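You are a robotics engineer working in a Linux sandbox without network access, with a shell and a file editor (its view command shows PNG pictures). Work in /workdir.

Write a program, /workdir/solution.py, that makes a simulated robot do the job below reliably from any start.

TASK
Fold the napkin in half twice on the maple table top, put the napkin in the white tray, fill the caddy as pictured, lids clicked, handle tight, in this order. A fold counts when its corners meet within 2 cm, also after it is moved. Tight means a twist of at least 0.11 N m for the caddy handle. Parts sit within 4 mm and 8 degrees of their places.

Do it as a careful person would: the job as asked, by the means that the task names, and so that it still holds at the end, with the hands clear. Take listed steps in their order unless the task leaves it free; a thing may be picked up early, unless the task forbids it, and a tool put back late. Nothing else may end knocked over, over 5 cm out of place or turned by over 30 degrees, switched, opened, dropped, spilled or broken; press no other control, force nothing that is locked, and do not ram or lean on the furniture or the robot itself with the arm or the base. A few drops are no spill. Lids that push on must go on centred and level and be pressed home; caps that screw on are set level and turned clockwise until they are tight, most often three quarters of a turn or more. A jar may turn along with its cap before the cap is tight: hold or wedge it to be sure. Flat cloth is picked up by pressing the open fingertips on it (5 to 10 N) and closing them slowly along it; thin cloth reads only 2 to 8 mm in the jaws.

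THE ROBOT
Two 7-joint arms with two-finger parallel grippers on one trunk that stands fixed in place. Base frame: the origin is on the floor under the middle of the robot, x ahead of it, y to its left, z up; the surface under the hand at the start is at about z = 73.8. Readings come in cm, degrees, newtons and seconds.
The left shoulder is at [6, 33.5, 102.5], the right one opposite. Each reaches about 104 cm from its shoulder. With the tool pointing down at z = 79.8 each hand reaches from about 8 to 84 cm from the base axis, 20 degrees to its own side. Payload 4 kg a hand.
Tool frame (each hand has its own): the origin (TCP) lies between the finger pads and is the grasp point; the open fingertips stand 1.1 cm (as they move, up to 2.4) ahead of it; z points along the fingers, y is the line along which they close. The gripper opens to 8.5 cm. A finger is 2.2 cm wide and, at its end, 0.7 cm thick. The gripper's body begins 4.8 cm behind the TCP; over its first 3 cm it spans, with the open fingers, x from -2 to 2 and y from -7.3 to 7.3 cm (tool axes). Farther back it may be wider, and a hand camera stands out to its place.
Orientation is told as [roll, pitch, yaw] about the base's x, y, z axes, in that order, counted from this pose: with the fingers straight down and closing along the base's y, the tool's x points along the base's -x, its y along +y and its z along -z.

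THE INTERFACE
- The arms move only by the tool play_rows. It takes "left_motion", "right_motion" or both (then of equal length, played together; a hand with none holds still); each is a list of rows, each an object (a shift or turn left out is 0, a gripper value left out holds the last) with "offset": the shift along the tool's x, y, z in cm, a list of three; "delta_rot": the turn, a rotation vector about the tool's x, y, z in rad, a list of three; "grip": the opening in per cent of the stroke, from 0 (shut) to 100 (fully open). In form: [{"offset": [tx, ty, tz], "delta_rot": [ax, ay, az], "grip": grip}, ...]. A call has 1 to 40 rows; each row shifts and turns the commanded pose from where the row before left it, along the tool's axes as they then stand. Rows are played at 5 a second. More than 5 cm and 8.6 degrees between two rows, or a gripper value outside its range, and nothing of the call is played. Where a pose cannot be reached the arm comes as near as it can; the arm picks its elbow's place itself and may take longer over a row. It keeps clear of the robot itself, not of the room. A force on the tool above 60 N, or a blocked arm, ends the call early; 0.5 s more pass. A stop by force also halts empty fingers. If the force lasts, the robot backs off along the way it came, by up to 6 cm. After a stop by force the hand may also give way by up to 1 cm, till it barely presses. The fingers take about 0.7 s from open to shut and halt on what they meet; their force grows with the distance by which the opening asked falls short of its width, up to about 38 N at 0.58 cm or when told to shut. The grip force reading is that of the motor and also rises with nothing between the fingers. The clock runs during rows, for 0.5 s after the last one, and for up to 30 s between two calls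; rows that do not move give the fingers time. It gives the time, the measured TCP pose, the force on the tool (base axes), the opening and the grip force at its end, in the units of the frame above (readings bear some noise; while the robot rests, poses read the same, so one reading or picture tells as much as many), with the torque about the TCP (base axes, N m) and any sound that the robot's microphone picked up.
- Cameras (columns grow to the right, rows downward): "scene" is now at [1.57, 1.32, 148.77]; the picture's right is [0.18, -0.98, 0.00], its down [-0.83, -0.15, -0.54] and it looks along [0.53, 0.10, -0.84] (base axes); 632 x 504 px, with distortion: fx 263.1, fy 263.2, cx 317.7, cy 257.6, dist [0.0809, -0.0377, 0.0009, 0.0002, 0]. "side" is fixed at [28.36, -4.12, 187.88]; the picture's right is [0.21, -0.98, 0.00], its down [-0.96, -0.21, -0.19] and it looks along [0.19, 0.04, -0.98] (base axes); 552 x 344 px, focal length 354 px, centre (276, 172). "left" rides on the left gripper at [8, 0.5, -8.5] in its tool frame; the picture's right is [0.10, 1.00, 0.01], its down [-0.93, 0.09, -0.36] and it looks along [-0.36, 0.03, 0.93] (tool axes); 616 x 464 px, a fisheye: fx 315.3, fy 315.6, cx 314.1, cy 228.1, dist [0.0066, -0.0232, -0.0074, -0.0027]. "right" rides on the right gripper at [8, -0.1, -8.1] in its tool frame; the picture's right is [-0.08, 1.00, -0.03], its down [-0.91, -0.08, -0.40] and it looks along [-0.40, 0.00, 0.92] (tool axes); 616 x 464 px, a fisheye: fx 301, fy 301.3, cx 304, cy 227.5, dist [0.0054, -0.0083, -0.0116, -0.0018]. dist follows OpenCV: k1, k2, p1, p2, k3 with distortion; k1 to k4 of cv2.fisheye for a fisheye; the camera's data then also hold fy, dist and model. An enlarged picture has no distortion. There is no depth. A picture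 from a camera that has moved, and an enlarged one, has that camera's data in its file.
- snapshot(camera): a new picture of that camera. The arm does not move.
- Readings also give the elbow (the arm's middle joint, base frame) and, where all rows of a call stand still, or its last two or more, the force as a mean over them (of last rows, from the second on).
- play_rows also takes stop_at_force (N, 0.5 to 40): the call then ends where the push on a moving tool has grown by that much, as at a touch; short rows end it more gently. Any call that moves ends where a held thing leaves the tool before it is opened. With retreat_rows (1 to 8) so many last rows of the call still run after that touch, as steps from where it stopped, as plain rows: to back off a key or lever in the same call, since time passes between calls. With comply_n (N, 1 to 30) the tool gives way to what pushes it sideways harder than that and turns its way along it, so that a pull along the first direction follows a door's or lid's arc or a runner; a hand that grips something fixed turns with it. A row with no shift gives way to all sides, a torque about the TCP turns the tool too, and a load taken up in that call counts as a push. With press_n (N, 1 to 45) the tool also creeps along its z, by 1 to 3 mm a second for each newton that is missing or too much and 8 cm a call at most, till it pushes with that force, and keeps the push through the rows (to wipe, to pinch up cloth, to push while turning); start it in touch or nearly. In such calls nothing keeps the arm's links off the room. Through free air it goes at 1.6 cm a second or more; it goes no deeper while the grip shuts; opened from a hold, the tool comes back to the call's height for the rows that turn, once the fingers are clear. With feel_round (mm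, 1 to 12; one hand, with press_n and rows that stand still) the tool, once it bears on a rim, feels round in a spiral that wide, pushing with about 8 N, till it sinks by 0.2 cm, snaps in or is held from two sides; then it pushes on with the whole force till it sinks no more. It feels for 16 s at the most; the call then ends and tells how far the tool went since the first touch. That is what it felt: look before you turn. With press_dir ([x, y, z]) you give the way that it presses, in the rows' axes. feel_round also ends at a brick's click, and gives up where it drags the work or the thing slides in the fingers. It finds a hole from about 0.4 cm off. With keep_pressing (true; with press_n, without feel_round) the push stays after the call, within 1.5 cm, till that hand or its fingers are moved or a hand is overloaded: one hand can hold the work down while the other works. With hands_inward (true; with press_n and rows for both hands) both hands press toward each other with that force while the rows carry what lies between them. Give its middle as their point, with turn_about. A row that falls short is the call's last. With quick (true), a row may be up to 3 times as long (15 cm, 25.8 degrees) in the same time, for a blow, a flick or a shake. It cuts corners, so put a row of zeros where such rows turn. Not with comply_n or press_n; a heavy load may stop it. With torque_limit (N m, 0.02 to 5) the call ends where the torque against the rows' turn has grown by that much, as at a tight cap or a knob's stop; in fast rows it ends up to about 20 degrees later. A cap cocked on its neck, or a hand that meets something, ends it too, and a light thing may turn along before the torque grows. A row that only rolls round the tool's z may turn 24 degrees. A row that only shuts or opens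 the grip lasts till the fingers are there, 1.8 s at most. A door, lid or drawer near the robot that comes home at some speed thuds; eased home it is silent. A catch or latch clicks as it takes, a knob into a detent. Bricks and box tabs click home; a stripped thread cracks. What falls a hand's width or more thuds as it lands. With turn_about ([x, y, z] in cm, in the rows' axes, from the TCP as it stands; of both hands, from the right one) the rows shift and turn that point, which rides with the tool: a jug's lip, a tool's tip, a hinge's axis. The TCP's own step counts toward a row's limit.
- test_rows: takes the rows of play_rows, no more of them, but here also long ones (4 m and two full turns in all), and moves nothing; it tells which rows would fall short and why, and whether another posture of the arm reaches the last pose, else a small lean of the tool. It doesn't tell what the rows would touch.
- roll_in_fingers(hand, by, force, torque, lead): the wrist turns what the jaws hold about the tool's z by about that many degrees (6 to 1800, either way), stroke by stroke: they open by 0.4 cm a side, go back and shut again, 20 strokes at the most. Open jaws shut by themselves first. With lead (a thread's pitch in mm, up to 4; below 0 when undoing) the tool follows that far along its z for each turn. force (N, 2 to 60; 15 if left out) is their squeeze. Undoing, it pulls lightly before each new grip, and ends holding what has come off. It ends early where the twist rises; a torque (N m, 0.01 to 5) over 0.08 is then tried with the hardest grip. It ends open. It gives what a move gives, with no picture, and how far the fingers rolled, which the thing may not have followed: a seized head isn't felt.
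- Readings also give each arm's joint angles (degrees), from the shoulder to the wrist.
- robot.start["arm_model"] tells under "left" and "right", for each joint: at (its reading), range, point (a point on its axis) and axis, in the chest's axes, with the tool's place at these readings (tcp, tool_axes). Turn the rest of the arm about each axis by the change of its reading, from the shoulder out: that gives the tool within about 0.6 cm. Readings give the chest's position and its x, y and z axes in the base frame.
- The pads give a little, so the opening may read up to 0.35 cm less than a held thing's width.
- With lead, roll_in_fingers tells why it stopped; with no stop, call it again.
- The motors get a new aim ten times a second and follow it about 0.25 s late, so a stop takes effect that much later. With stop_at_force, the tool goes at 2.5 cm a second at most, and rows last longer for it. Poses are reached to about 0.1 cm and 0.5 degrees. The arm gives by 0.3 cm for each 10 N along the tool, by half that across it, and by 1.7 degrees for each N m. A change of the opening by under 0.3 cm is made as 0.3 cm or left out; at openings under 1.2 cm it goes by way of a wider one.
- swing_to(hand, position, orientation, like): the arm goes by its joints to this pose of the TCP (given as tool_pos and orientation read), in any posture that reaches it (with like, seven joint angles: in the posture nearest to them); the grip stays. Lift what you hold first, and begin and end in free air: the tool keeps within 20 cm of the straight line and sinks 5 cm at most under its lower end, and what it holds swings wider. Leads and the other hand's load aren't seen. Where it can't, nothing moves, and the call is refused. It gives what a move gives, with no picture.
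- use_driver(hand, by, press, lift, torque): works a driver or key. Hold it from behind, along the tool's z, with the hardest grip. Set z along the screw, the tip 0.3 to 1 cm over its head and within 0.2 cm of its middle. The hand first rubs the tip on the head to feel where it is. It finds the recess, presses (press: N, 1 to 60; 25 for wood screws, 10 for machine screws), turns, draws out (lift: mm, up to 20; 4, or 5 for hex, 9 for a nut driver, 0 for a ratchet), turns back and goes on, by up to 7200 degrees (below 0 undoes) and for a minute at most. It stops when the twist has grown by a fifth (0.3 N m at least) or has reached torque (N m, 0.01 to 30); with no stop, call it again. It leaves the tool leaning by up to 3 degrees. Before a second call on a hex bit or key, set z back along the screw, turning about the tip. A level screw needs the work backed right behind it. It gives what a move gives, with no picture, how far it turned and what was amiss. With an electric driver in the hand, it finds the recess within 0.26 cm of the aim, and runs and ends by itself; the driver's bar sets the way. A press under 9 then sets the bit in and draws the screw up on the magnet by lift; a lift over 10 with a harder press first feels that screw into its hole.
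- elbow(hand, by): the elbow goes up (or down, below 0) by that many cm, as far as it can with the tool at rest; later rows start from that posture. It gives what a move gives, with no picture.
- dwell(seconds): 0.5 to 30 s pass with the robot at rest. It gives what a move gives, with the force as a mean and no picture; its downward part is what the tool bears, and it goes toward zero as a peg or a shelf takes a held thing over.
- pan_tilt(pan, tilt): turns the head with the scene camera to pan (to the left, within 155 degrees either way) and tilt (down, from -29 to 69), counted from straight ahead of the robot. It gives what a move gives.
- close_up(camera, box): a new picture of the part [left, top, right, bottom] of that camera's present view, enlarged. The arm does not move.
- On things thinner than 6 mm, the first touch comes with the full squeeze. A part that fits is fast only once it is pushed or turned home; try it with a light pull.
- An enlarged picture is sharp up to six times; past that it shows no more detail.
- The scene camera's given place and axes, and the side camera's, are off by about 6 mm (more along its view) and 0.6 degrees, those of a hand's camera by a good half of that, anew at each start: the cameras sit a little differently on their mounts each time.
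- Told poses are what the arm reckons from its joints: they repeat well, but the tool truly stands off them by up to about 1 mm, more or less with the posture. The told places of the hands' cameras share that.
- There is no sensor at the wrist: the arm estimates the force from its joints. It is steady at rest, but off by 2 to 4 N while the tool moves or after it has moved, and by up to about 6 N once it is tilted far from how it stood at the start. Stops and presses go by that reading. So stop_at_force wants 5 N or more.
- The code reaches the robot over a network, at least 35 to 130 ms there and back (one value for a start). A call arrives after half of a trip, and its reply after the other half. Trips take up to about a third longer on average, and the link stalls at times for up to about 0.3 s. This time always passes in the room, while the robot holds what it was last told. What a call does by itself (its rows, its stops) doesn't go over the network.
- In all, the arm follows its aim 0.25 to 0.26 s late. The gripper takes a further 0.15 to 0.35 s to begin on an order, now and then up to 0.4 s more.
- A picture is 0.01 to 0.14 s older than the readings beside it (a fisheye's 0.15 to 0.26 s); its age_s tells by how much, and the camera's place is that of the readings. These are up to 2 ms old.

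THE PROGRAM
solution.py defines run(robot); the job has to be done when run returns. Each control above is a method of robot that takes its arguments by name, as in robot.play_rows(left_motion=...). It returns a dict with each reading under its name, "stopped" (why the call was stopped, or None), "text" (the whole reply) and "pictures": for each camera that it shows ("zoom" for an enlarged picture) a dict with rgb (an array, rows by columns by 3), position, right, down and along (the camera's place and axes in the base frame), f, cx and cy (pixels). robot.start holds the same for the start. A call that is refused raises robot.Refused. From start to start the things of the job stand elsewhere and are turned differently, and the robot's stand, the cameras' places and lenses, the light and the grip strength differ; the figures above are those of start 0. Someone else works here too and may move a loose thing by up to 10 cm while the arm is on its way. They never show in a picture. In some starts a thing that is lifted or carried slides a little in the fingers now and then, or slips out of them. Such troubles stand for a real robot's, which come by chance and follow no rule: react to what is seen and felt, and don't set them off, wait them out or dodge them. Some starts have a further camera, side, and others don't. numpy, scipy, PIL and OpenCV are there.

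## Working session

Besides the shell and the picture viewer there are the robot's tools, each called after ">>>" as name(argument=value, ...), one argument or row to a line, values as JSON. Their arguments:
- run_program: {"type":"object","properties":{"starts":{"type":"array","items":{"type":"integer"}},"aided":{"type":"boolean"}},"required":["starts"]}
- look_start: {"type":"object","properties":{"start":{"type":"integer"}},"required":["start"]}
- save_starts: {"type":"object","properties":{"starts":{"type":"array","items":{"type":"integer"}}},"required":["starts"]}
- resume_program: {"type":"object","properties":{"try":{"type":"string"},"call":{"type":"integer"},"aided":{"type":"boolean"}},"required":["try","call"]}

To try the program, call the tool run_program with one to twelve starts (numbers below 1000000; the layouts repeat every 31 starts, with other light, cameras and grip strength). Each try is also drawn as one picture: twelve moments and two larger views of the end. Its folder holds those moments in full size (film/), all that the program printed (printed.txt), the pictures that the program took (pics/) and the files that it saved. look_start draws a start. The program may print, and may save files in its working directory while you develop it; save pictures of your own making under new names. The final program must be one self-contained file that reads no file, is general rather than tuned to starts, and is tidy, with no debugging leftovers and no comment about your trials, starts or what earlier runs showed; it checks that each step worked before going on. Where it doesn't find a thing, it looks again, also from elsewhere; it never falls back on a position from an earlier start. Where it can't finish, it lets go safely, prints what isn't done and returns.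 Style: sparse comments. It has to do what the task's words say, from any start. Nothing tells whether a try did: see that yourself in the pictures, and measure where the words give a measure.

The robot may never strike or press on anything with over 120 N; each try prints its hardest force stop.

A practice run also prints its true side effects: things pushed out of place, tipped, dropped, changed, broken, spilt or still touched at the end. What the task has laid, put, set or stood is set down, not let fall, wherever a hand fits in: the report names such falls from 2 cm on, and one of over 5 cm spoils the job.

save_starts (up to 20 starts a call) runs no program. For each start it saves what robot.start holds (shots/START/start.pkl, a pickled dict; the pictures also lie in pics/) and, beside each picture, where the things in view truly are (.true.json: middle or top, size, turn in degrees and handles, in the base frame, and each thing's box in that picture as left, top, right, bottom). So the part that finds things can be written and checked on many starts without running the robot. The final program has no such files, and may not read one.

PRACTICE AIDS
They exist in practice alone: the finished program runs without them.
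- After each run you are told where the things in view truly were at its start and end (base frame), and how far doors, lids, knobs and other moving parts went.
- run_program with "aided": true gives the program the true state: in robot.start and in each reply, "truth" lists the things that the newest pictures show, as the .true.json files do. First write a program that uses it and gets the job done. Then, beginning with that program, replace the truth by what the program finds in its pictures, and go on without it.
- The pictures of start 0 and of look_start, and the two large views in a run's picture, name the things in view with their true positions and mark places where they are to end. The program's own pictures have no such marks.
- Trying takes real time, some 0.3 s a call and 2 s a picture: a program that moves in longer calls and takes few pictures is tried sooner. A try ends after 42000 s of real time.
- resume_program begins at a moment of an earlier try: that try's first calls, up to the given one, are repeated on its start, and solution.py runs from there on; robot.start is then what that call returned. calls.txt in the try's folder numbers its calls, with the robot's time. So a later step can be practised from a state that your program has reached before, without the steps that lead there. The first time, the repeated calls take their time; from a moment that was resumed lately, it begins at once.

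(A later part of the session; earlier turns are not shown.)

```bash
cd /workdir && cat src/c_sight.py src/d_find.py
```

```text
HUES = {'yellow': 80, 'purple': -60, 'blue': -153, 'pink': -18}


def tint(rgb):
    """Colour without brightness, as a complex number whose angle is the hue."""
    logs = np.log(np.asarray(rgb, np.float32) + 8)
    return logs[..., 0] - logs[..., 1] + 1j * (logs[..., 1] - logs[..., 2])


def hue_gap(shade, colour):
    return np.abs(wrap(np.degrees(np.angle(shade)) - HUES[colour]))


def is_warm(shade):
    return (np.abs(shade) > 0.16) & (np.abs(np.degrees(np.angle(shade)) - 50) < 38)


def white_of(rgb):
    pixels = rgb[::4, ::4].reshape(-1, 3)
    pixels = pixels[(pixels.max(1) < 250) & (pixels.max(1) > 0)]
    pale = pixels.min(1)
    return tint(np.median(pixels[pale >= np.percentile(pale, 92)], axis=0))


def stitch(whole, tiles):
    """One large sharp picture from enlarged parts of the same view."""
    def matrix(view):
        return np.array([[view.focal[0], 0, view.centre[0]], [0, view.focal[1], view.centre[1]], [0, 0, 1]]) @ view.axes

    wide = copy.copy(whole)
    wide.model = wide.dist = None
    wide.focal, wide.centre, wide.size = whole.focal * 4, whole.centre * 4, whole.size * 4
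    wide.rgb = np.zeros((wide.size[1], wide.size[0], 3), np.uint8)
    grid = np.stack(np.meshgrid(*[np.linspace(0.03, 0.97, 40)] * 2), -1)
    for tile in tiles:
        points = tile.eye + 100 * tile.rays(grid * tile.size)
        wanted, given = whole.sample(points).mean(-1), tile.sample(points).mean(-1) + 0.5
        gain = 0.9 * np.median((wanted / given)[given >= np.median(given)])
        cv2.warpPerspective(cv2.convertScaleAbs(tile.rgb, alpha=gain), matrix(wide) @ np.linalg.inv(matrix(tile)),
                            tuple(wide.size.tolist()), dst=wide.rgb, borderMode=cv2.BORDER_TRANSPARENT)
    return wide


class Outline:
    """Edge points of a level figure with their outward normals, both as complex numbers."""

    def __init__(self, points, normals):
        self.points, self.normals = points, normals

    def __add__(self, other):
        return Outline(np.r_[self.points, other.points], np.r_[self.normals, other.normals])

    def placed(self, xy=(0., 0.), yaw=0., grow=0.):
        spin = np.exp(1j * np.radians(yaw))
        return Outline((self.points + grow * self.normals) * spin + complex(*xy[:2]), self.normals * spin)

    @staticmethod
    def circle(radius, count=48):
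        normals = np.exp(2j * np.pi * np.arange(count) / count)
        return Outline(radius * normals, normals)

    @staticmethod
    def square(half, corner, count=24):
        side = half + 1j * np.linspace(corner - half, half - corner, count)
        return Outline(np.outer(1j ** np.arange(4), side).ravel(), np.repeat(1j ** np.arange(4), count))

    @staticmethod
    def turned_body(profile, middle, axis, eye, z, count=72, cell=0.02):
        """The shadow that a body of revolution casts from the eye on the level z, about its middle."""
        across = unit(np.cross(axis, middle - eye + 1e-3))
        rim = Outline.circle(1., 32).points
        rim = np.outer(rim.real, across) + np.outer(rim.imag, np.cross(axis, across))
        rings = np.array([middle + s * axis + r * rim for s, r in profile]) - eye
        rings = eye[:2] + rings[..., :2] * (z - eye[2]) / rings[..., 2:] - middle[:2]
        origin = rings.min((0, 1)) - 0.2
        cells = np.round((rings - origin) / cell).astype(np.int32)
        mask = np.zeros(cells.max((0, 1))[::-1] + 5, np.uint8)
        for pair in zip(cells, cells[1:]):
            cv2.fillConvexPoly(mask, cv2.convexHull(np.vstack(pair)), 1)
        line = cv2.findContours(mask, cv2.RETR_EXTERNAL, cv2.CHAIN_APPROX_NONE)[0][0][:, 0] * cell + origin
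        line = ndimage.gaussian_filter1d(line, 2, axis=0, mode='wrap') @ [1, 1j]
        normals = 1j * (np.roll(line, -2) - np.roll(line, 2))
        keep = np.linspace(0, len(line), count, endpoint=False).astype(int)
        return Outline(line[keep], normals[keep] / np.abs(normals[keep]))


def lifted(points, z):
    return np.stack([points.real, points.imag, np.full(points.shape, z)], -1)


def snap(view, outline, xy, yaw, z, reach=0.4, turns=True):
    """Fit an outline on the level z to the picture's edges: place, yaw and the share of points on an edge."""
    pose = np.array([xy[0], xy[1], yaw, 0.])
    step = np.clip(0.4 * norm(at(xy, z) - view.eye) / view.focal[0], 0.015, 0.1)
    for span in (reach, reach, reach / 2, reach / 3, reach / 3):
        shape = outline.placed(pose[:2], pose[2], pose[3])
        n = int(max(span / step, 4))
        offsets = np.arange(-n - 6, n + 7) * step
        strips = [view.sample(lifted(shape.points[:, None] + shape.normals[:, None] * (offsets + 2j * step * k), z))
                  for k in (-1, 0, 1)]
        slope = np.linalg.norm(ndimage.gaussian_filter1d(np.mean(strips, 0), 1.7, axis=1, order=1), axis=2)
        slope = slope[:, 5:-5]
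        before, here, after = slope[:, :-2], slope[:, 1:-1], slope[:, 2:]
        offsets = offsets[6:-6]
        worth = np.sqrt(here) * ((here >= before) & (here >= after)) * (1 - 0.4 * np.abs(offsets) / offsets[-1])
        pick = np.arange(len(here)), worth.argmax(1)
        bend = np.minimum(before[pick] - 2 * here[pick] + after[pick], -1e-6)
        miss = offsets[pick[1]] + step * np.clip((before[pick] - after[pick]) / (2 * bend), -1, 1)
        clear = np.clip(worth[pick] ** 2 / 1.5 - 0.5, 0, 1)
        lever = np.radians(1) * (np.conj(shape.points - complex(*pose[:2])) * shape.normals).imag * turns
        effect = np.c_[shape.normals.real, shape.normals.imag, lever, np.ones(len(miss))]
        change = np.zeros(4)
        for _ in range(4):
            weight = clear / (1 + ((miss - effect @ change) / max(span / 3, step)) ** 2)
            stiff = np.array([0.01, 0.01, 1e-5, 0.1 * len(miss)])
            change = np.linalg.solve((effect.T * weight) @ effect + np.diag(stiff),
                                     (effect.T * weight) @ miss - stiff * [0, 0, 0, pose[3]])
        pose += change
    return pose[:2], pose[2], float(np.mean(clear / (1 + ((miss - effect @ change) / max(0.05, 1.6 * step)) ** 4)))


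class Photo(Plan):
    """A picture laid out on a level plane."""

    def __init__(self, view, middle, half, z, cell=0.08, floor=0.3):
        super().__init__(middle, half, cell)
        self.rgb = view.sample(self.points(z))
        soft = cv2.GaussianBlur(self.rgb.astype(np.float32), (0, 0), 0.9)
        self.tint = tint(soft) - view.white
        logs = np.log(soft + 25)
        gx, gy = (cv2.Scharr(logs, cv2.CV_32F, *order) / (32 * cell) for order in ((1, 0), (0, 1)))
        power = (gx * gx + gy * gy).sum(2)
        self.busy = power / (power + floor ** 2)
        self.edges = ((gx + 1j * gy) ** 2).sum(2) / (power + floor ** 2)

    def match(self, outline):
        """How well the outline, centred on each cell, runs along edges: 1 at best."""
        return sum(self.gather(part(self.edges), outline.points, part(outline.normals ** 2))
                   for part in (np.real, np.imag))

    def gather(self, raster, offsets, weights=1.):
        """The raster's weighted mean at these offsets from each cell."""
        cells = np.round(np.ravel(offsets) / self.cell)
        n = int(max(np.abs(cells.real).max(), np.abs(cells.imag).max()))
        kernel = np.zeros((2 * n + 1, 2 * n + 1), np.float32)
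        np.add.at(kernel, (cells.imag.astype(int) + n, cells.real.astype(int) + n), weights / len(cells))
        return cv2.filter2D(raster.astype(np.float32), -1, kernel, borderType=cv2.BORDER_CONSTANT)

    def mean(self, raster, radius):
        kernel = self.disc(radius).astype(np.float32)
        return cv2.filter2D(raster.astype(np.float32), -1, kernel / kernel.sum())

    def peaks(self, score, least, count, apart=2.):
        score, found = score.astype(np.float32), []
        while len(found) < count:
            _, best, _, cell = cv2.minMaxLoc(score)
            if best < least:
                break
            found.append((self.to_xy(cell), cell[::-1], best))
            cv2.circle(score, cell, int(apart / self.cell), -9, -1)
        return found


LID_RADIUS, LID_HEIGHT = 1.95, 1.4
SHAKER_RADIUS, SHAKER_HEIGHT = 1.8, 6.
CADDY_HALF, CADDY_HEIGHT = 6.5, 2.4
TRAY_HALF, TRAY_HEIGHT = 10.75, 2.
HANDLE_RADIUS, HANDLE_LENGTH = 1.4, 9.2
WELLS = {'yellow': (3.4, 3.4), 'purple': (3.4, -3.4), 'blue': (-3.4, -3.4), 'pink': (-3.4, 3.4)}
LID_PROFILE = [(0., 1.95), (1.25, 1.95), (1.4, 1.8)]
HANDLE_PROFILE = [(-4.6, 0.95), (-4.15, 1.4), (-2.5, 1.4), (-2., 0.72), (2.3, 0.72), (3.1, 1.3), (4.6, 1.4)]
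DOT = Outline.circle(0.27, 10)
DOTS = sum((DOT.placed(0.88 * way(60 * i)) for i in range(6)), DOT)
RING = Outline.circle(2.5) + Outline.circle(1.92, 24)
CADDY = sum((RING.placed(well) for well in WELLS.values()), Outline.square(CADDY_HALF, 0.6))
TRAY = Outline.square(TRAY_HALF, 2.)

Sighting = collections.namedtuple('Sighting', 'xy yaw score shade')


def shade_of(view, outline, z):
    shades = tint(view.sample(lifted(outline.points, z))) - view.white
    return np.median(shades.real) + 1j * np.median(shades.imag)


def find_shakers(view, middle, half, top, allowed):
    """Shakers are known by the seven holes in their white tops."""
    photo = Photo(view, middle, half, top)
    turned = np.array([photo.match(DOTS.placed(yaw=yaw)) for yaw in range(0, 60, 10)])
    score = (0.7 * turned.max(0) + 0.3 * photo.match(Outline.circle(1.55))) * allowed(view, photo.xy, top)
    found = []
    for xy, cell, quality in photo.peaks(score, 0.35, 6):
        xy, yaw, share = snap(view, DOTS, xy, 10 * turned.argmax(0)[cell], top, 0.15)
        shade = (shade_of(view, DOTS.placed(xy, yaw, -0.17), top)
                 - shade_of(view, Outline.circle(1.36).placed(xy), top))
        if share > 0.5 and abs(shade) > 0.05:
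            found.append(Sighting(xy, yaw, quality, shade))
    return found


def lid_outline(view, xy, top):
    return Outline.turned_body(LID_PROFILE, at(xy, top - LID_HEIGHT), UP, view.eye, top)


def find_lids(view, middle, half, top, allowed):
    """Lids are smooth discs of a strong colour."""
    photo = Photo(view, middle, half, top)
    shade = photo.tint
    cool = (np.abs(shade) > 0.12) & (np.abs(wrap(np.degrees(np.angle(shade)) + 85)) < 100)
    yellow = (shade.imag > max(0.42, view.wood.imag + 0.12)) & (hue_gap(shade, 'yellow') < 25)
    plain = photo.mean((cool | yellow) * np.clip(1.6 - 2 * photo.busy, 0, 1), 1.5)
    rim = np.maximum(photo.match(Outline.circle(1.85)), photo.match(Outline.circle(1.95)))
    found = []
    for xy, _, quality in photo.peaks(plain * rim * allowed(view, photo.xy, top), 0.2, 8):
        xy, _, share = snap(view, lid_outline(view, xy, top), xy, 0, top, 0.4, turns=False)
        if share > 0.4:
            found.append(Sighting(xy, 0., (quality + share) / 2, shade_of(view, Outline.circle(1.).placed(xy), top)))
    return found


def by_colour(sightings):
    """Give each colour the sighting that suits it best."""
    if not sightings:
        return {}
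    gaps = np.array([[hue_gap(s.shade, colour) for colour in HUES] for s in sightings])
    worth = (np.array([s.score for s in sightings])[:, None] + 0.5 - gaps / 80) * (gaps < 35)
    rows, columns = optimize.linear_sum_assignment(-worth)
    return {list(HUES)[c]: sightings[r] for r, c in zip(rows, columns) if worth[r, c] > 0}


def find_caddy(view, middle, half, top, allowed):
    """The caddy's place, with its yaw from the colours of its rings."""
    photo = Photo(view, middle, half, top, 0.12)
    turned = np.array([photo.match(CADDY.placed(yaw=yaw)) for yaw in range(0, 90, 3)])
    best = None
    for xy, cell, _ in photo.peaks(turned.max(0) * allowed(view, photo.xy, top), 0.15, 3):
        xy, yaw, share = snap(view, CADDY, xy, 3 * turned.argmax(0)[cell], top, 0.25)

        def agreement(yaw):
            rings = [tint(view.sample(lifted(Outline.circle(2.25).placed(xy + spun(well, yaw)).points, top)))
                     for well in WELLS.values()]
            return sum(np.mean((hue_gap(ring - view.white, colour) < 40) & (np.abs(ring - view.white) > 0.08))
                       for ring, colour in zip(rings, WELLS)) / 4

        yaw = max((yaw + 90 * k for k in range(4)), key=agreement)
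        if share > 0.25 and agreement(yaw) > 0.35 and (best is None or share > best.score):
            best = Sighting(xy, wrap(yaw), share, 0j)
    return best


def handle_outline(view, xy, yaw, z, cell=0.02):
    return Outline.turned_body(HANDLE_PROFILE, at(xy, z), at(way(yaw), 0), view.eye, z, 110, cell)


def match_handle(view, photo, centre, yaws, z, likely, count):
    turned = np.array([photo.match(handle_outline(view, centre, yaw, z, 0.05)) for yaw in yaws])
    return [Sighting(xy, yaws[turned.argmax(0)[cell]], quality, 0j)
            for xy, cell, quality in photo.peaks(turned.max(0) * likely, 0., count)]


def fit_handle(view, xy, yaw, z):
    photo = Photo(view, xy, 9, z, floor=0.2)
    near = np.linalg.norm(photo.xy - xy, axis=2) < 1.5
    xy, yaw, quality, _ = match_handle(view, photo, xy, yaw + np.arange(-8, 9, 2), z, near, 1)[0]
    xy, more, share = snap(view, handle_outline(view, xy, yaw, z), xy, 0, z, 0.25)
    return Sighting(xy, wrap(yaw + more), (quality + share) / 2, 0j)


def find_handle(view, middle, half, z, allowed):
    """The lying handle; its yaw points from the knob to the foot."""
    blocks = int(np.ceil(half / 11))
    steps = (np.arange(blocks) * 2 + 1 - blocks) * half / blocks
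    guesses = []
    for centre in np.array(list(itertools.product(steps, steps))) + middle:
        photo = Photo(view, centre, half / blocks + 6, z, 0.12, floor=0.2)
        likely = allowed(view, photo.xy, z) & (photo.mean(is_warm(photo.tint), 0.6) > 0.8)
        likely &= np.abs(photo.xy - centre).max(2) <= half / blocks
        if likely.any():
            guesses += match_handle(view, photo, centre, np.arange(0, 180, 6), z, likely, 3)
    guesses = sorted(guesses, key=lambda guess: -guess.score)[:5]
    fits = [fit_handle(view, guess.xy, guess.yaw + flip, z) for guess in guesses for flip in (0, 180)]
    return max((fit for fit in fits if fit.score > 0.4), key=lambda fit: fit.score, default=None)


def find_upright_handle(view, middle, radius, top):
    z = top - HANDLE_LENGTH / 2

    def outline(xy):
        return Outline.turned_body(HANDLE_PROFILE, at(xy, z), -UP, view.eye, z, 110)

    photo = Photo(view, middle, radius + 9, z, floor=0.2)
    wooden = photo.mean(is_warm(photo.tint), 0.6) > 0.8
    for xy, _, quality in photo.peaks(photo.match(outline(middle)) * wooden * within(middle, radius)(view, photo.xy, z), 0.2, 1):
        for reach in (0.4, 0.2):
            xy, _, share = snap(view, outline(xy), xy, 0, z, reach, turns=False)
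        if quality + share > 0.7:
            return Sighting(xy, 0., (quality + share) / 2, 0j)
    return None


def has_hole(view, point):
    photo = Photo(view, point, 2, point[2], 0.05)
    light = photo.rgb.mean(2)
    around = np.min([photo.gather(light, 0.7 * np.exp(1j * np.radians(a + np.arange(0, 60, 10)))) for a in range(0, 360, 60)], 0)
    darkness = (photo.mean(light, 0.15) / (around + 1))[np.linalg.norm(photo.xy - point[:2], axis=2) < 0.5].min()
    log('hole', darkness)  # DEV
    return darkness < 0.8


def find_tray(view, middle, half, top, allowed):
    photo = Photo(view, middle, half, top, 0.25)
    pale = photo.mean((np.abs(photo.tint) < 0.12) & (photo.rgb.min(2) > 60), 8.)
    turned = np.array([photo.match(TRAY.placed(yaw=yaw)) for yaw in range(0, 90, 2)])
    for xy, cell, _ in photo.peaks(turned.max(0) * (0.3 + 0.7 * pale) * allowed(view, photo.xy, top), 0.15, 1):
        xy, yaw, share = snap(view, TRAY, xy, 2 * turned.argmax(0)[cell], top, 0.4)
        return Sighting(xy, yaw, share, 0j)
    return None


TABLE_DEPTH, TABLE_THICKNESS = 67., 2.5
BOARD_HALF, BOARD_HEIGHT, BOARD_SLOPE, BOARD_FOOT = 21., 26.5, 0.5, 19.5


class Table:
    """The table top with the leaflets on it. Its own axes run inward from the front edge and left from the end."""

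    def __init__(self, view, z):
        self.z = z
        photo = Photo(view, view.on_plane(view.centre, z), 90, z, 0.4)
        warm = (photo.rgb.max(2) > 70) & is_warm(photo.tint)
        self.wood = np.median(photo.tint[warm].real) + 1j * np.median(photo.tint[warm].imag)
        wooden = (self.woodiness(photo.tint) > 0.55) & (photo.rgb.max(2) > 0.45 * np.median(photo.rgb[warm].max(1)))
        labels, count = ndimage.label(cv2.morphologyEx(wooden.astype(np.uint8), cv2.MORPH_OPEN, photo.disc(1.2)))
        top = labels == 1 + np.argmax(ndimage.sum(wooden, labels, np.arange(count) + 1))
        self._find_edges(view, photo.xy[top & ~ndimage.binary_erosion(top)])
        self._find_boards(photo, wooden)

    def woodiness(self, shade):
        return (shade * np.conj(self.wood)).real / abs(self.wood) ** 2

    def _find_edges(self, view, border):
        def support(yaw):
            depths = border @ way(yaw)
            counts, bins = np.histogram(depths, np.arange(5, np.median(depths), 0.8))
            return counts.max(), yaw, bins[counts.argmax()] + 0.4

        _, yaw, depth = max(support(yaw) for yaw in heading(view.axes[2]) + np.arange(-35, 35, 0.25))
        line = border[np.abs(border @ way(yaw) - depth) < 0.8]
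        self.yaw = yaw - np.degrees(np.polyfit(line @ way(yaw + 90), line @ way(yaw), 1)[0])
        self.inward, self.leftward = way(self.yaw), way(self.yaw + 90)
        underside = view.on_plane(view.project(at(line.mean(0), self.z)), self.z - TABLE_THICKNESS)
        depths, sides = (border - underside) @ self.inward, border @ self.leftward
        ends = [sides[np.abs(depths - d) < 1].min() for d in range(4, 40, 2) if np.any(np.abs(depths - d) < 1)]
        self.corner = (underside @ self.inward) * self.inward + np.median(ends) * self.leftward

    def _find_boards(self, photo, wooden):
        paper = (np.abs(photo.tint) < 0.15) & (photo.rgb.min(2) > 50)
        along = 1j * np.arange(-BOARD_HALF, BOARD_HALF, 0.4)
        ends = np.r_[along[:8], along[-8:]]
        yaws = self.yaw + np.arange(-40, 41, 2)
        scores = []
        for spin in np.exp(1j * np.radians(yaws)):
            behind = photo.gather(paper, np.add.outer(np.r_[along, ends, ends], [0.4, 1.2, 2.]) * spin)
            before = photo.gather(wooden, np.add.outer(along, [-0.6, -1.4]) * spin)
            beside = photo.gather(wooden, (ends * 1.17 + 1) * spin)
            scores.append(behind * (0.7 * before + 0.3 * beside))
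        depth = self.local(photo.xy)[..., 0]
        score = np.max(scores, 0) * (depth > 25) * (depth < TABLE_DEPTH - 8)
        self.boards = [(xy, yaws[np.argmax(scores, 0)[cell]]) for xy, cell, _ in photo.peaks(score, 0.55, 2, 35)]

    def local(self, xy):
        return (np.asarray(xy)[..., :2] - self.corner) @ np.array([self.inward, self.leftward]).T

    def spot(self, depth, side):
        return self.corner + depth * self.inward + side * self.leftward

    def in_view(self, view, xy, z, overhang=1.):
        """Which places lie over the table and are not hidden by a leaflet."""
        depth, side = np.moveaxis(self.local(xy), -1, 0)
        seen = (depth > -overhang) & (depth < TABLE_DEPTH) & (side > -1.5)
        for foot, yaw in self.boards:
            normal = at(way(yaw), -BOARD_SLOPE)
            behind = (xy - foot) @ normal[:2] + (z - self.z) * normal[2]
            share = behind / (behind - (view.eye - at(foot, self.z)) @ normal + 1e-9)
            across = (xy + (view.eye[:2] - xy) * share[..., None] - foot) @ way(yaw + 90)
            height = z + (view.eye[2] - z) * share - self.z
            seen &= ~((share > 0) & (share < 1) & (np.abs(across) < BOARD_HALF) & (height < BOARD_HEIGHT))
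        return seen
```

```bash
cd /workdir && cat src/h_cloth.py; sed -n 1,380p src/i_napkin.py
```

```text
NAPKIN, CHECK, HEM = 32., 1.165, 0.855

Corner = collections.namedtuple('Corner', 'xy yaw score plain')
Packet = collections.namedtuple('Packet', 'hem yaw length depth area')
Border = collections.namedtuple('Border', 'xy yaw plainness')


def standard(values):
    values = values - values.mean(-1, keepdims=True)
    return values / (np.linalg.norm(values, axis=-1, keepdims=True) + 1e-9)


class Cloth(Photo):
    """The checked napkin as a picture shows it."""

    def __init__(self, site, view, middle, half):
        self.table = table = site.table
        self.eye = view.eye
        self.view = view  # DEV
        super().__init__(view, middle, half, site.level(0.2), 0.15)
        self.blue = -self.tint.real - self.tint.imag
        open_top = table.in_view(view, self.xy, table.z, 5) & ~self.covered(view, table.z, site.posts(['napkin', 'tray']))
        open_top &= self.rgb.max(2) > 25
        checks = open_top & (self.blue > 0.2) & (hue_gap(self.tint, 'blue') < 35)
        checks = self.reshaped(self.reshaped(checks, cv2.MORPH_OPEN, 0.15), cv2.MORPH_CLOSE, 1.1)
        near = ndimage.distance_transform_edt(~self.largest(checks)) * self.cell
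        bare = ~self.covered(view, table.z, site.posts(['napkin'])) & ~site.in_tray(self.xy, 0.)
        bare &= (table.local(self.xy)[..., 0] > -0.3) | (self.rgb.max(2) > 0.75 * np.median(self.rgb.max(2)[near < 1]))
        pale = table.woodiness(self.tint) < 0.5
        self.mask = self.largest(self.reshaped(open_top & pale & (near <= 1.9 * bare), cv2.MORPH_OPEN, 0.3))
        self.spots = self.xy[self.mask]
        self.area = len(self.spots) * self.cell ** 2

    def reshaped(self, mask, operation, radius):
        return cv2.morphologyEx(mask.astype(np.uint8), operation, self.disc(radius)) > 0

    @staticmethod
    def largest(mask):
        labels, count = ndimage.label(mask)
        return labels == 1 + np.argmax(np.bincount(labels.ravel(), minlength=2)[1:])

    def covered(self, view, z, posts):
        """The cells that these posts hide."""
        mask = np.zeros((self.n, self.n), np.uint8)
        for *xy, radius, top in posts:
            ends = self.to_cells([xy, view.eye[:2] + (xy - view.eye[:2]) * (view.eye[2] - z) / (view.eye[2] - z - top)])
            cv2.line(mask, *np.round(ends).astype(int).tolist(), 1, int(2 * radius / self.cell) + 2)
        return mask > 0

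    def pick(self, raster, places):
        cells = (places - complex(*self.origin)) / self.cell + (0.5 + 0.5j)
        return raster[cells.imag.astype(int).clip(0, self.n - 1), cells.real.astype(int).clip(0, self.n - 1)]

    def corners(self):
        """The napkin's own corners that lie flat and free. Their edges run along yaw and yaw + 90 degrees."""
        steps = HEM + (np.arange(-2, 9) + 0.5) * CHECK / 3
        patch = np.add.outer(steps, 1j * steps).ravel()
        patch = patch[np.abs(patch) < 4.3]
        around = np.r_[steps - 0.5j, 1j * steps - 0.5]
        first, second = ((-1) ** ((part(patch) - HEM) // CHECK) for part in (np.real, np.imag))
        patterns = standard(np.array([first + second, first - second]))
        share = self.mean(self.mask, 2.5)
        rim = self.reshaped(self.mask, cv2.MORPH_DILATE, 0.7) & (share > 0.14) & (share < 0.33)
        places, yaws = self.xy[rim] @ [1, 1j], np.arange(0, 360, 4)
        scores = np.zeros((self.n, self.n))
        kinds = np.zeros((self.n, self.n), int)
        trials = []
        for spin in np.exp(1j * np.radians(yaws)):
            inner, outer = (np.add.outer(places, offsets * spin) for offsets in (patch, around))
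            shape = self.pick(self.mask, inner).mean(1) ** 2 * (1 - self.pick(self.mask, outer).mean(1))
            trials += list(np.abs(patterns @ standard(self.pick(self.blue, inner)).T) * shape)
        scores[rim], kinds[rim] = np.max(trials, 0), np.argmax(trials, 0)
        return [Corner(xy, yaws[kinds[cell] // 2], score, kinds[cell] % 2 == 0)
                for xy, cell, score in self.peaks(scores, 0.7, 4, 3.) if self.table.local(xy)[0] > -2.5]

    def near_corners(self):
        """The two corners of a whole hem that lies stretched out nearest to the robot, or none."""
        pairs = [(a, b) for a, b in itertools.permutations(self.corners, 2)
                 if a.plain != b.plain and 22 < norm(a.xy - b.xy) < NAPKIN + 1.5
                 and abs(wrap(heading(b.xy - a.xy) - a.yaw)) < 30 and abs(wrap(heading(a.xy - b.xy) - b.yaw - 90)) < 30]
        return min(pairs, key=lambda pair: self.table.local(pair[0].xy + pair[1].xy)[0], default=())

    def footprint(self):
        """The spots that are cloth even if the heap stands up and hides the table behind it."""
        sight = self.spots - self.eye[:2]
        return self.spots[self.read(self.mask, self.spots + 2.2 * sight / (self.eye[2] - self.table.z)) > 0.5]

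    def border(self):
        """Points a centimetre apart, anticlockwise round the cloth, and how plainly each lies on a flat, straight hem."""
        line = max(cv2.findContours(self.mask.astype(np.uint8), cv2.RETR_EXTERNAL, cv2.CHAIN_APPROX_NONE)[0], key=len)
        line = ndimage.gaussian_filter1d(self.to_xy(line[::-1, 0]), 2, axis=0, mode='wrap') @ [1, 1j]
        walked = np.cumsum(np.abs(line - np.roll(line, 1)))
        line = np.interp(np.arange(1, walked[-1]), walked, line)
        chords = np.roll(line, -3) - np.roll(line, 3)
        window = np.add.outer(np.arange(-7.5, 8), 1j * np.arange(1, 9)).ravel() * CHECK / 4
        blue = standard(self.pick(self.blue, line[:, None] + np.outer(chords / np.abs(chords), window)))
        waves = [np.abs(blue @ np.exp(1j * np.pi * part(window) / CHECK)) for part in (np.real, np.imag)]
        plainness = 2 * np.min(waves, 0) / np.sqrt(len(window)) * np.interp(np.abs(chords), [5.5, 5.85], [0, 1])
        return Border(np.c_[line.real, line.imag], np.degrees(np.angle(chords)), plainness)

    def locate(self, corner, goal):
        """Count checks from a corner to a point of the cloth: its place, and how clear the checks were on the way."""
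        axes = way(corner.yaw + np.array([0, 90])).T
        steps = np.linspace(-2, 2, 17) * CHECK
        window = np.stack(np.meshgrid(steps, steps), -1).reshape(-1, 2)
        weights = np.outer(np.hanning(17), np.hanning(17)).ravel() / 64
        place = corner.xy + goal @ axes
        for _ in range(4):
            spots = np.linspace(corner.xy + 2.5 * axes.sum(0), place, 40)[:, None] + window
            blue = self.read(self.blue, spots)
            blue -= (blue @ weights)[:, None]
            blue /= np.sqrt(blue ** 2 @ weights + 1e-6)[:, None]
            carrier = 1j * np.exp(-1j * np.pi * ((spots - corner.xy) @ axes.T - HEM) / CHECK)
            waves = np.einsum('nm,nmk->nk', blue * weights, carrier)
            slip = np.unwrap(np.angle(waves * np.sign(waves[0].real)), axis=0)[-1] * CHECK / np.pi
            place = corner.xy + (goal - slip) @ axes
        return place, np.abs(waves).min() / 0.45

    def packet(self, facing):
        """The folded cloth as a rectangle that faces about this way. The hem is its near side, from left to right."""
        yaw = facing + wrap(cv2.minAreaRect(self.spots.astype(np.float32))[2] - facing, 90)
        ahead, aside = (self.spots @ way(yaw + np.array([0, 90]))).T
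        hem = []
        for side in (1, -1):
            near = ahead[side * aside > (side * aside).max() - 4].min()
            hem.append(spun((near, side * (side * aside[ahead < near + 4]).max()), yaw))
        depths = [np.ptp(ahead[np.abs(aside - middle) < 1]) for middle in np.percentile(aside, [15, 30, 50, 70, 85])]
        return Packet(np.array(hem), heading(hem[0] - hem[1]) - 90, norm(hem[0] - hem[1]), np.median(depths), self.area)

    def posts(self):
        """The heap as upright cylinders, highest in its middle."""
        depth = (ndimage.distance_transform_edt(self.mask) * self.cell)[::8, ::8]
        keep = (depth > 0.5) & ((depth < 2) | (np.indices(depth.shape) % 2 == 0).all(0))
        return [(*xy, min(d, 2.), min(1 + d, 4.5)) for xy, d in zip(self.xy[::8, ::8][keep], depth[keep])]


TRAIL = 13.
SKEW, OVERHANG, BITE, SCOOP_GAP, STRIP_WIDTH = 9., 2.9, 2.3, 6., 15.7
ARCH = [(0.02, 4), (0.08, 7.3), (0.17, 10), (0.29, 11.8), (0.42, 12.5), (0.55, 12), (0.68, 9), (0.8, 5.8), (0.91, 3), (1, 1.4)]

Pinch = collections.namedtuple('Pinch', 'xy closing gap force anchored')
Hold = collections.namedtuple('Hold', 'worth pinch inward')
Takeup = collections.namedtuple('Takeup', 'cost pinches stances')
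Station = collections.namedtuple('Station', 'xy height yaw span pitch tilt')


class Missed(Trouble):
    """A pinch came up empty."""


class Slipped(Trouble):
    """A hand lost the cloth."""


def crowding(arms, options, gaps, apart=15):
    """A cost for each pairing of the two arms' stances, for hands or forearms that come too near each other."""
    hands, forearms = [], []
    for arm, stances, gap in zip(arms, options, gaps):
        hands.append(np.array([pos + hand_balls(gap)[:, :3] @ R.T for _, pos, R in stances]))
        forearms.append(np.array([np.linspace(arm.shoulder, pos - WRIST * R[:, 2], 16) for _, pos, R in stances]))
    hands, forearms = (np.linalg.norm(a[:, None, :, None] - b[None, :, None], axis=-1) for a, b in (hands, forearms))
    radii = hand_balls(0)[:, 3]
    return 30 * np.maximum(0, 3 - (hands - radii - radii[:, None]).min((2, 3))) + 12 * np.maximum(0, apart - forearms.min((2, 3)))


def holds_cloth(arm):
    return 0.08 <= arm.gap < 2.5


def closing_rows(arm, pinch):
    """Rows that close the fingers slowly; an anchored pinch leaves the finger on its closing side in place."""
    count = max(1, int(arm.gap / 0.5))
    step = arm.axes.T @ at(way(pinch.closing), 0) * pinch.anchored * arm.gap / 2 / count
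    gaps = np.linspace(min(arm.gap, STROKE), 0, count + 1)[1:]
    rows = [{'grip': 100 * gap / STROKE, 'offset': (step * bool(i) + [0.01 * (-1) ** i, 0, 0]).tolist()}
            for i, gap in enumerate([*gaps, 0.])]
    return [{}, *rows, {'grip': 0}]


def extend(tracks, goals, speed):
    """Add equally many poses to each arm's track, up to its goal."""
    count = max(len(arm.path(*goal, tracks[arm][-1], speed)) for arm, goal in goals.items())
    for arm, goal in goals.items():
        tracks[arm] += arm.path(*goal, tracks[arm][-1], rows=count)


class Draper:
    """Pinches the cloth with one hand or both, carries it and lays it down.

    A station gives the point between the hands, the way they face, their distance, their forward lean
    and how much higher the left one is.
    """

    def __init__(self, site):
        self.site, self.bot = site, site.bot
        self.held, self.steady = {}, []
        self.station = None

    def pinch_stances(self, arm, pinch, spin, goal):
        site = self.site
        yaws, leans = tilted([pinch.closing + 90, pinch.closing - 90], range(-50, 51, 5))
        points = at(pinch.xy, site.table.z) + np.outer(1.1 * np.abs(tool(yaws, leans)[:, 2, 0]), UP)
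        stances = []
        for cost, pos, R in site.stances(arm, points, tip_reach(pinch.gap), yaws, leans, pinch.gap, ['napkin']):
            roll = arm.roll_of(pos, R) + spin - wrap(arm.bearing(goal, turn(UP, spin) @ R) - arm.bearing(pos, R))
            stances.append(Stance(cost + 3 * max(0, abs(roll) - 135) + 2 * max(0, norm(goal - arm.shoulder[:2]) - 55), pos, R))
        return stances

    def plan(self, pinches, goal, spin=0.):
        """The best stances for these hands' pinches. Two hands are to end side by side at the goal, one turned by spin."""
        arms = self.bot.arms
        if all(arm in pinches or arm in self.held for arm in arms):
            left, right = (pinches[arm].xy if arm in pinches else arm.tip[:2] for arm in arms)
            spin = wrap(self.site.table.yaw + 90 - heading(left - right))
        options = [self.pinch_stances(arm, pinches[arm], spin, goal) if arm in pinches else [Stance(0, arm.pos, arm.axes)]
                   for arm in arms]
        costs = np.add.outer(*([stance.cost for stance in stances] for stances in options))
        costs += crowding(arms, options, [pinches.get(arm, arm).gap for arm in arms])
        best = np.unravel_index(costs.argmin(), costs.shape)
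        return Takeup(costs.min() + 2 * max(0, abs(spin) - 95) * (len(pinches) + len(self.held) - 1), pinches,
                      {arm: stances[i] for arm, stances, i in zip(arms, options, best) if arm in pinches})

    def pleat(self, plan):
        """Press the fingertips on the cloth and close them slowly."""
        site = self.site
        for arm, (_, pos, R) in plan.stances.items():
            aside = 3 * arm.side * site.table.leftward * (len(plan.stances) - 1)
            site.travel(arm, arm.within_reach(pos + at(aside, 9), R), R, plan.pinches[arm].gap)
        for height in (6, 0.5):
            self.bot.move_both({arm: (pos + height * UP, R) for arm, (_, pos, R) in plan.stances.items()}, speed=1.5)
        force = max(pinch.force for pinch in plan.pinches.values())
        for _ in range(5):
            if not self.bot.play({arm: closing_rows(arm, pinch) for arm, pinch in plan.pinches.items()}, press_n=force):
                break

    def pinch(self, plan, facing=None):
        self.pleat(plan)
        self.hold(plan, facing)

    def hold(self, plan, facing=None):
        log('pinched', round(plan.cost), [(arm.name, self.site.table.local(p.xy).round(1).tolist(), arm.gap) for arm, p in plan.pinches.items()])  # DEV
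        if not all(holds_cloth(arm) for arm in plan.stances):
            self.let_go(plan.stances)
            raise Missed('the fingers did not catch the napkin')
        self.steady = list(self.held)
        self.take_station([*self.held, *plan.stances], facing)
        self.held.update({arm: turn(UP, -self.station.yaw) @ arm.axes for arm in plan.stances})

    def take_station(self, arms, facing):
        tips = np.array([arm.tip for arm in self.bot.arms if arm in arms]) - self.site.table.z * UP
        middle, across = tips.mean(0), tips[0] - tips[-1]
        yaw = heading(across) - 90 if len(tips) == 2 else facing
        self.station = Station(middle[:2], middle[2], yaw, norm(across[:2]), 0., across[2])

    def check_hold(self):
        empty = [arm for arm in self.held if not holds_cloth(arm)]
        if empty:
            log('slipped', [arm.name for arm in empty])  # DEV
            self.let_go(empty)
            raise Slipped('the napkin slipped out of the fingers')

    def pose(self, arm, station):
        site = self.site
        xy = station.xy + arm.side * station.span / 2 * way(station.yaw + 90)
        posts = site.posts(['napkin'])
        below = posts[np.linalg.norm(posts[:, :2] - xy, axis=1) < posts[:, 2] + 1.8, 3]
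        height = max([station.height + arm.side * station.tilt / 2, *below + 1.2])
        pitches = np.arange(-60, 62, 2)
        yaw = site.table.yaw if arm in self.steady else station.yaw
        poses = [yaw_and_lean(turn(UP, yaw) @ turn([0, -1, 0], pitch) @ self.held[arm]) for pitch in pitches]
        stances = site.stances(arm, at(xy, site.level(height)), tip_reach(0), *map(np.array, zip(*poses)), 0, ['napkin'])
        return stances[np.argmin([s.cost for s in stances] + 1.5 * np.abs(pitches - station.pitch))][1:]

    def carry(self, *changes, speed=2.5):
        """Pass through stations, each given by what differs from the one before."""
        poses = {arm: [(arm.pos, arm.axes)] for arm in self.held}
        for change in changes:
            start, end = self.station, self.station._replace(**change)
            end = end._replace(yaw=start.yaw + wrap(end.yaw - start.yaw))
            legs = int(abs(end.yaw - start.yaw) / 15) + 1
            for share in np.arange(1, legs + 1) / legs:
                self.station = Station(*(a + share * (b - a) for a, b in zip(start, end)))
                extend(poses, {arm: self.pose(arm, self.station) for arm in self.held}, speed)
        self.follow(poses)

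    def follow(self, tracks):
        """Cloth that settles in the fingers can stop a move; it then goes on from where it is."""
        for _ in range(4):
            stopped = self.bot.play({arm: arm.rows(track[1:]) for arm, track in tracks.items()})
            self.check_hold()
            if not stopped or 'blocked' in stopped:
                break
            done = np.argmin(sum(np.array([norm(pos - arm.pos) for pos, _ in track]) for arm, track in tracks.items()))
            rest, tracks = tracks, {arm: [(arm.pos, arm.axes)] for arm in tracks}
            extend(tracks, {arm: track[done] for arm, track in rest.items()}, 2)
            tracks = {arm: track + rest[arm][done + 1:] for arm, track in tracks.items()}
        log('carried', [(arm.name, round(norm(arm.pos - t[-1][0]), 1), round(angle_between(arm.axes, t[-1][1]))) for arm, t in tracks.items()]) if any(norm(arm.pos - t[-1][0]) > 1.5 for arm, t in tracks.items()) else 0  # DEV
        if any(norm(arm.pos - track[-1][0]) > 5 for arm, track in tracks.items()):
            self.take_station(self.held, self.station.yaw)
            raise Trouble('the arms cannot carry the napkin that way')

    def stretch(self, most):
        """Draw the left hand away until the resting right hand feels the cloth pull."""
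        left, right = self.bot.arms
        apart, rest = unit(left.tip - right.tip), right.force
        for _ in range(10):
            pull, left_over = (right.force - rest) @ apart, most - norm(left.tip - right.tip)
            if pull > 0.6 or left_over < 0.2:
                break
            if left_over > 3:
                left.shift(apart * left_over, speed=0.3, stop_at_force=5)
            else:
                left.shift(apart * 0.3)
        log('stretched %.1f -> %.1f pull %.1f' % (self.station.span, norm(left.tip - right.tip), pull), _)  # DEV
        if pull > 2:
            left.shift(apart * (1 - pull) / 12)
        self.station = self.station._replace(xy=(left.tip + right.tip)[:2] / 2, span=norm((left.tip - right.tip)[:2]))

    def hang(self, side, length, depth=-5):
        """Lift the cloth and let it hang down before the table's front edge."""
        table, start = self.site.table, self.station
        low = max(start.height, 4 + abs(start.tilt) / 2)
        swung = bool(self.steady) * 0.6 * wrap(table.yaw - start.yaw)
        self.carry(dict(height=low, span=max(0, start.span - 0.3)), speed=1)
        span = max(self.station.span, min(24, np.hypot(start.span, start.tilt) - 1))
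        self.carry(dict(height=max(low, length / 2), yaw=start.yaw + swung, tilt=0.7 * start.tilt),
                   dict(height=length, yaw=table.yaw, xy=table.spot(12, side), tilt=0, span=span),
                   dict(height=length + 1, xy=table.spot(depth, side)))

    def drag_in(self, side, depth, height, skew=0.):
        """Draw the hanging cloth over the table's edge, which keeps its end from folding under."""
        table = self.site.table
        self.carry(dict(xy=table.spot(-5, side), height=5))
        self.carry(dict(xy=table.spot(0, side), height=4.5, pitch=-10),
                   dict(xy=table.spot(6, side + 0.03 * skew), height=height + 1, pitch=-25, yaw=table.yaw + skew / 2),
                   dict(xy=table.spot(depth, side + 0.14 * skew), height=height, pitch=-30, yaw=table.yaw + skew),
                   speed=1.5)

    def let_go(self, arms, ahead=0.):
        arms = list(arms)
        self.held = {arm: axes for arm, axes in self.held.items() if arm not in arms}
        self.bot.play({arm: [{'grip': min(100, 35 + 12 * arm.gap)}, {}] for arm in arms})
        for step, speed in ((at(ahead * way(self.station.yaw if ahead else 0), 2), 1), (8 * UP, 2.5)):
            self.bot.move_both({arm: (arm.within_reach(arm.pos + step, arm.axes), None) for arm in arms}, speed=speed)
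        self.site.park(*arms)
        if self.held:
            self.take_station(self.held, self.station.yaw)

    def lay_down(self, ahead=2.5):
        self.carry(dict(height=1.5), speed=1.5)
        self.let_go(self.held, ahead)

    def slide(self, middle, spread, stops):
        """Press the open fingertips on the folded cloth and slide it through these places and turns."""
        site, options = self.site, []
        yaws, leans = tilted([spread + 90, spread - 90], range(-30, 31, 5))
        for arm in self.bot.arms:
            legs = [site.stances(arm, at(xy, site.level(0.9)), tip_reach(SCOOP_GAP), yaws + spin,
                                 leans @ turn(UP, -spin)[:2, :2], SCOOP_GAP, ['napkin']) for xy, spin in [(middle, 0), *stops]]
            for stances in zip(*legs):
                rolls = [arm.roll_of(pos, R) for _, pos, R in stances]
                options.append((sum(stance.cost for stance in stances) + 300 * (np.abs(np.diff(rolls)).max() > 180), arm, stances))
        cost, arm, ((_, pos, R), *stances) = min(options, key=lambda option: option[0])
        log('slide', arm.name, round(cost))  # DEV
        site.travel(arm, arm.within_reach(pos + 5 * UP, R), R, SCOOP_GAP)
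        arm.move(pos, R, speed=1)
        tracks = {arm: [(pos, R)]}
        for stance in stances:
            extend(tracks, {arm: stance[1:]}, 0.8)
        arm.play([{}] * 7 + arm.rows(tracks[arm]) + [{}] * 2, press_n=5)
        arm.move(arm.within_reach(arm.pos + 6 * UP, arm.axes), speed=1.5)


class Overhang:
    """Corners of the folded napkin that hang over the table's edge, where a hand can take them all by their faces.

    Places on the cloth are told from these corners: along the hem that runs by the table's edge, and across it.
    """

    def __init__(self, draper, arm, corner, facing):
        self.draper, self.site, self.bot = draper, draper.site, draper.bot
        self.arm, self.corner, self.yaw = arm, corner, facing - 90 * arm.side
        self.frame = np.array([way(self.yaw), way(facing)])

    def stance(self):
        """The pose that has the lower finger beneath the corners."""
        arm, table = self.arm, self.site.table
        start = self.corner + BITE * self.frame[0]
        spot = start - self.frame[1] * (table.local(start)[0] + 1.8) / (self.frame[1] @ table.inward)
        splay, lean, roll = np.array(list(itertools.product(range(0, 21, 5), range(55, 81, 5), range(0, 31, 10)))).T
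        headings = self.yaw + arm.side * splay
        yaws, leans = headings - arm.side * (90 + roll), (way(headings) * lean).T
        points = at(spot, table.z - 3.1) + arm.side * SCOOP_GAP / 2 * tool(yaws, leans)[..., 1]
        stances = self.site.stances(arm, points, tip_reach(SCOOP_GAP), yaws, leans, SCOOP_GAP, ['napkin'])
        return min((stance._replace(cost=stance.cost + 0.3 * turned) for stance, turned in zip(stances, splay + roll)),
                   key=lambda stance: stance.cost)

    def cramp(self, length):
        """A cost for things that stand where cloth of this length would lie."""
        spots = self.corner + list(itertools.product(np.linspace(0, length, 17), range(0, 17, 2))) @ self.frame
        room = self.site.room(np.c_[spots, np.full(len(spots), self.site.table.z)], 0., ['napkin'])
        return 25 * max(0, 2.5 - room.min())

    def take(self):
        arm, site = self.arm, self.site
        _, pos, R = self.stance()
        before = pos - at(6 * unit(R[:2, 2]), 0)
        poses = site.route(arm, before, R, SCOOP_GAP)
        arm.play(arm.rows(poses[:len(poses) // 2 + 1], SCOOP_GAP))
        arm.raise_elbow()
        site.travel(arm, before, R, SCOOP_GAP)
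        arm.move(pos, R, speed=1, stop_at_force=10)
        arm.move(pos + at(-0.3 * site.table.inward, 3.3), R, speed=0.7)
        gaps = np.linspace(SCOOP_GAP, 0, 9)
        poses = [(arm.pos - R @ [0, arm.side * (SCOOP_GAP - gap) / 2, tip_reach(gap) - tip_reach(SCOOP_GAP)], R) for gap in gaps]
        arm.play(arm.rows(poses, [*gaps[1:], 0]) + [{'grip': 0}])
        if not holds_cloth(arm):
            self.release([arm])
            raise Missed('the fingers did not catch the overhanging corners')

    def release(self, arms):
        """Draw the fingers off the cloth's end, which then falls forward."""
        self.draper.held = {}
        self.bot.play({arm: [{'grip': min(100, 15 + 12 * arm.gap)}] for arm in arms})
        tracks = {arm: arm.path(arm.within_reach(arm.pos - 4 * arm.axes[:, 2], arm.axes), rows=6) for arm in arms}
        self.bot.play({arm: arm.rows(track, np.linspace(2, 4.5, 6)) for arm, track in tracks.items()})
        self.bot.move_both({arm: (arm.within_reach(arm.pos + 6 * UP, arm.axes), None) for arm in arms})


class Turner(Overhang):
    """Turns the overhanging end of the once folded napkin over onto the other end."""

    def cost(self):
        ends = {self.arm: (NAPKIN - 3, 1), self.arm.other: (NAPKIN - 4, STRIP_WIDTH)}
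        far = sum(max(0, norm(self.corner + end @ self.frame - arm.shoulder[:2]) - 66) for arm, end in ends.items())
        return self.stance().cost + self.crease_hold().cost + self.cramp(NAPKIN) + 2 * far

    def crease_hold(self):
        pinch = Pinch(self.corner + (1.75, STRIP_WIDTH - 0.8) @ self.frame, self.yaw, 4.7, 10, True)
        return self.draper.plan({self.arm.other: pinch}, pinch.xy + 26 * self.frame[0])

    def carry(self, goals):
        """Move both hands' fingertips over an arch to their goals, leaning back more and more."""
        site, arms = self.site, self.bot.arms
        tracks = {arm: [(arm.pos, arm.axes)] for arm in arms}
        tweaks = np.array(list(itertools.product(range(-15, 16, 5), repeat=2)))
        for share, height in ARCH:
            options, costs = [], []
            for arm in arms:
                yaw, lean = yaw_and_lean(arm.axes)
                tip = at(arm.tip[:2] + share * (goals[arm] - arm.tip[:2]), site.level(height))
                yaws = np.full(len(tweaks), yaw + min(1, 2 * share) * wrap(self.yaw + 90 - yaw, 180))
                lean = lean + share * ((-25, 15 * (arm is self.arm)) @ self.frame - lean)
                leans = yaw_and_lean(tracks[arm][-1][1])[1] + tweaks
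                options.append(site.stances(arm, tip, tip_reach(0), yaws, leans, 3 * share, ['napkin'], lean))
                costs.append([stance.cost for stance in options[-1]])
            costs = np.add.outer(*costs) + crowding(arms, options, (0, 0), 0)
            best = np.unravel_index(costs.argmin(), costs.shape)
            extend(tracks, {arm: stances[i][1:] for arm, stances, i in zip(arms, options, best)}, 1.8)
        log('arc', round(costs.min()), [(self.frame @ yaw_and_lean(t[-1][1])[1]).round().tolist() for t in tracks.values()])  # DEV
        self.draper.follow(tracks)

    def drawn(self, target):
        """Where the far corner has got to while this end was taken up."""
        before = (self.site.cloth.spots @ self.frame[0]).max()
        self.site.look_at_cloth(self.corner + (NAPKIN / 2, 8) @ self.frame)
        pull = before - (self.site.cloth.spots @ self.frame[0]).max()
        log('pull %.1f' % pull); snapshot(self.site)  # DEV
        return target - self.frame[0] * (pull if -1 < pull < 2.5 else 0.8)

    def turn_over(self, target):
        arm, other = self.arm, self.arm.other
        self.take()
        bites = {arm: (-3.2, (arm.tip[:2] - self.corner) @ self.frame[1] + 0.4), other: (-3.5, STRIP_WIDTH - 0.8)}
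        arm.shift(at(0.8 * self.frame[1], 0.8))
        try:
            self.draper.pleat(self.crease_hold())
            target = self.drawn(target)
            self.draper.held = dict.fromkeys(self.bot.arms, TOOL_DOWN)
            self.draper.check_hold()
            self.carry({hand: target + bite @ self.frame for hand, bite in bites.items()})
            corners(self.site, 'over')  # DEV
        finally:
            self.release([hand for hand in self.bot.arms if hand.gap < 2.5])


class Tower(Overhang):
    """Tows the twice folded napkin by its four corners over the rim into the tray."""

    def cost(self):
        return self.stance().cost + self.cramp(NAPKIN / 2)

    def landing(self, end, facing):
        """The cost of ending there with the napkin facing that way, and the best way for the hand to face."""
        (yaw, lean), options = yaw_and_lean(self.arm.axes), []
        for turned in range(0, 91, 15):
            spin = facing + turned + 131 - heading(lean)
            leans = np.outer(np.arange(-30, 46, 5), way(heading(lean) + spin))
            stance = self.site.stance(self.arm, at(end, self.site.level(1.8)), tip_reach(0), np.full(len(leans), yaw + spin),
                                      leans, 3., ['napkin'], leans[-1])
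            options.append((stance.cost + 0.3 * abs(turned - 20), turned))
        return min(options)

    def track(self):
        """The stations that leave the trailing napkin square in the tray."""
        site, tray, tracks = self.site, self.site.tray, []
        start, facing, lead = self.arm.tip[:2], self.yaw - 131, 8.
        for way_in in tray.yaw + np.arange(49, 360, 90):
            end = tray.xy + lead * way(way_in)
            cost, turned = self.landing(end, way_in)
            for aside, run_up in itertools.product(range(-40, 41, 10), (4, 8, 14, 20)):
                via, tail = tray.xy - run_up * way(way_in + aside), start - TRAIL * way(facing)
                spots, yaws = np.vstack([np.linspace(start, via, 12)[1:], np.linspace(via, end, 12)[1:]]), []
                for xy in spots:
```

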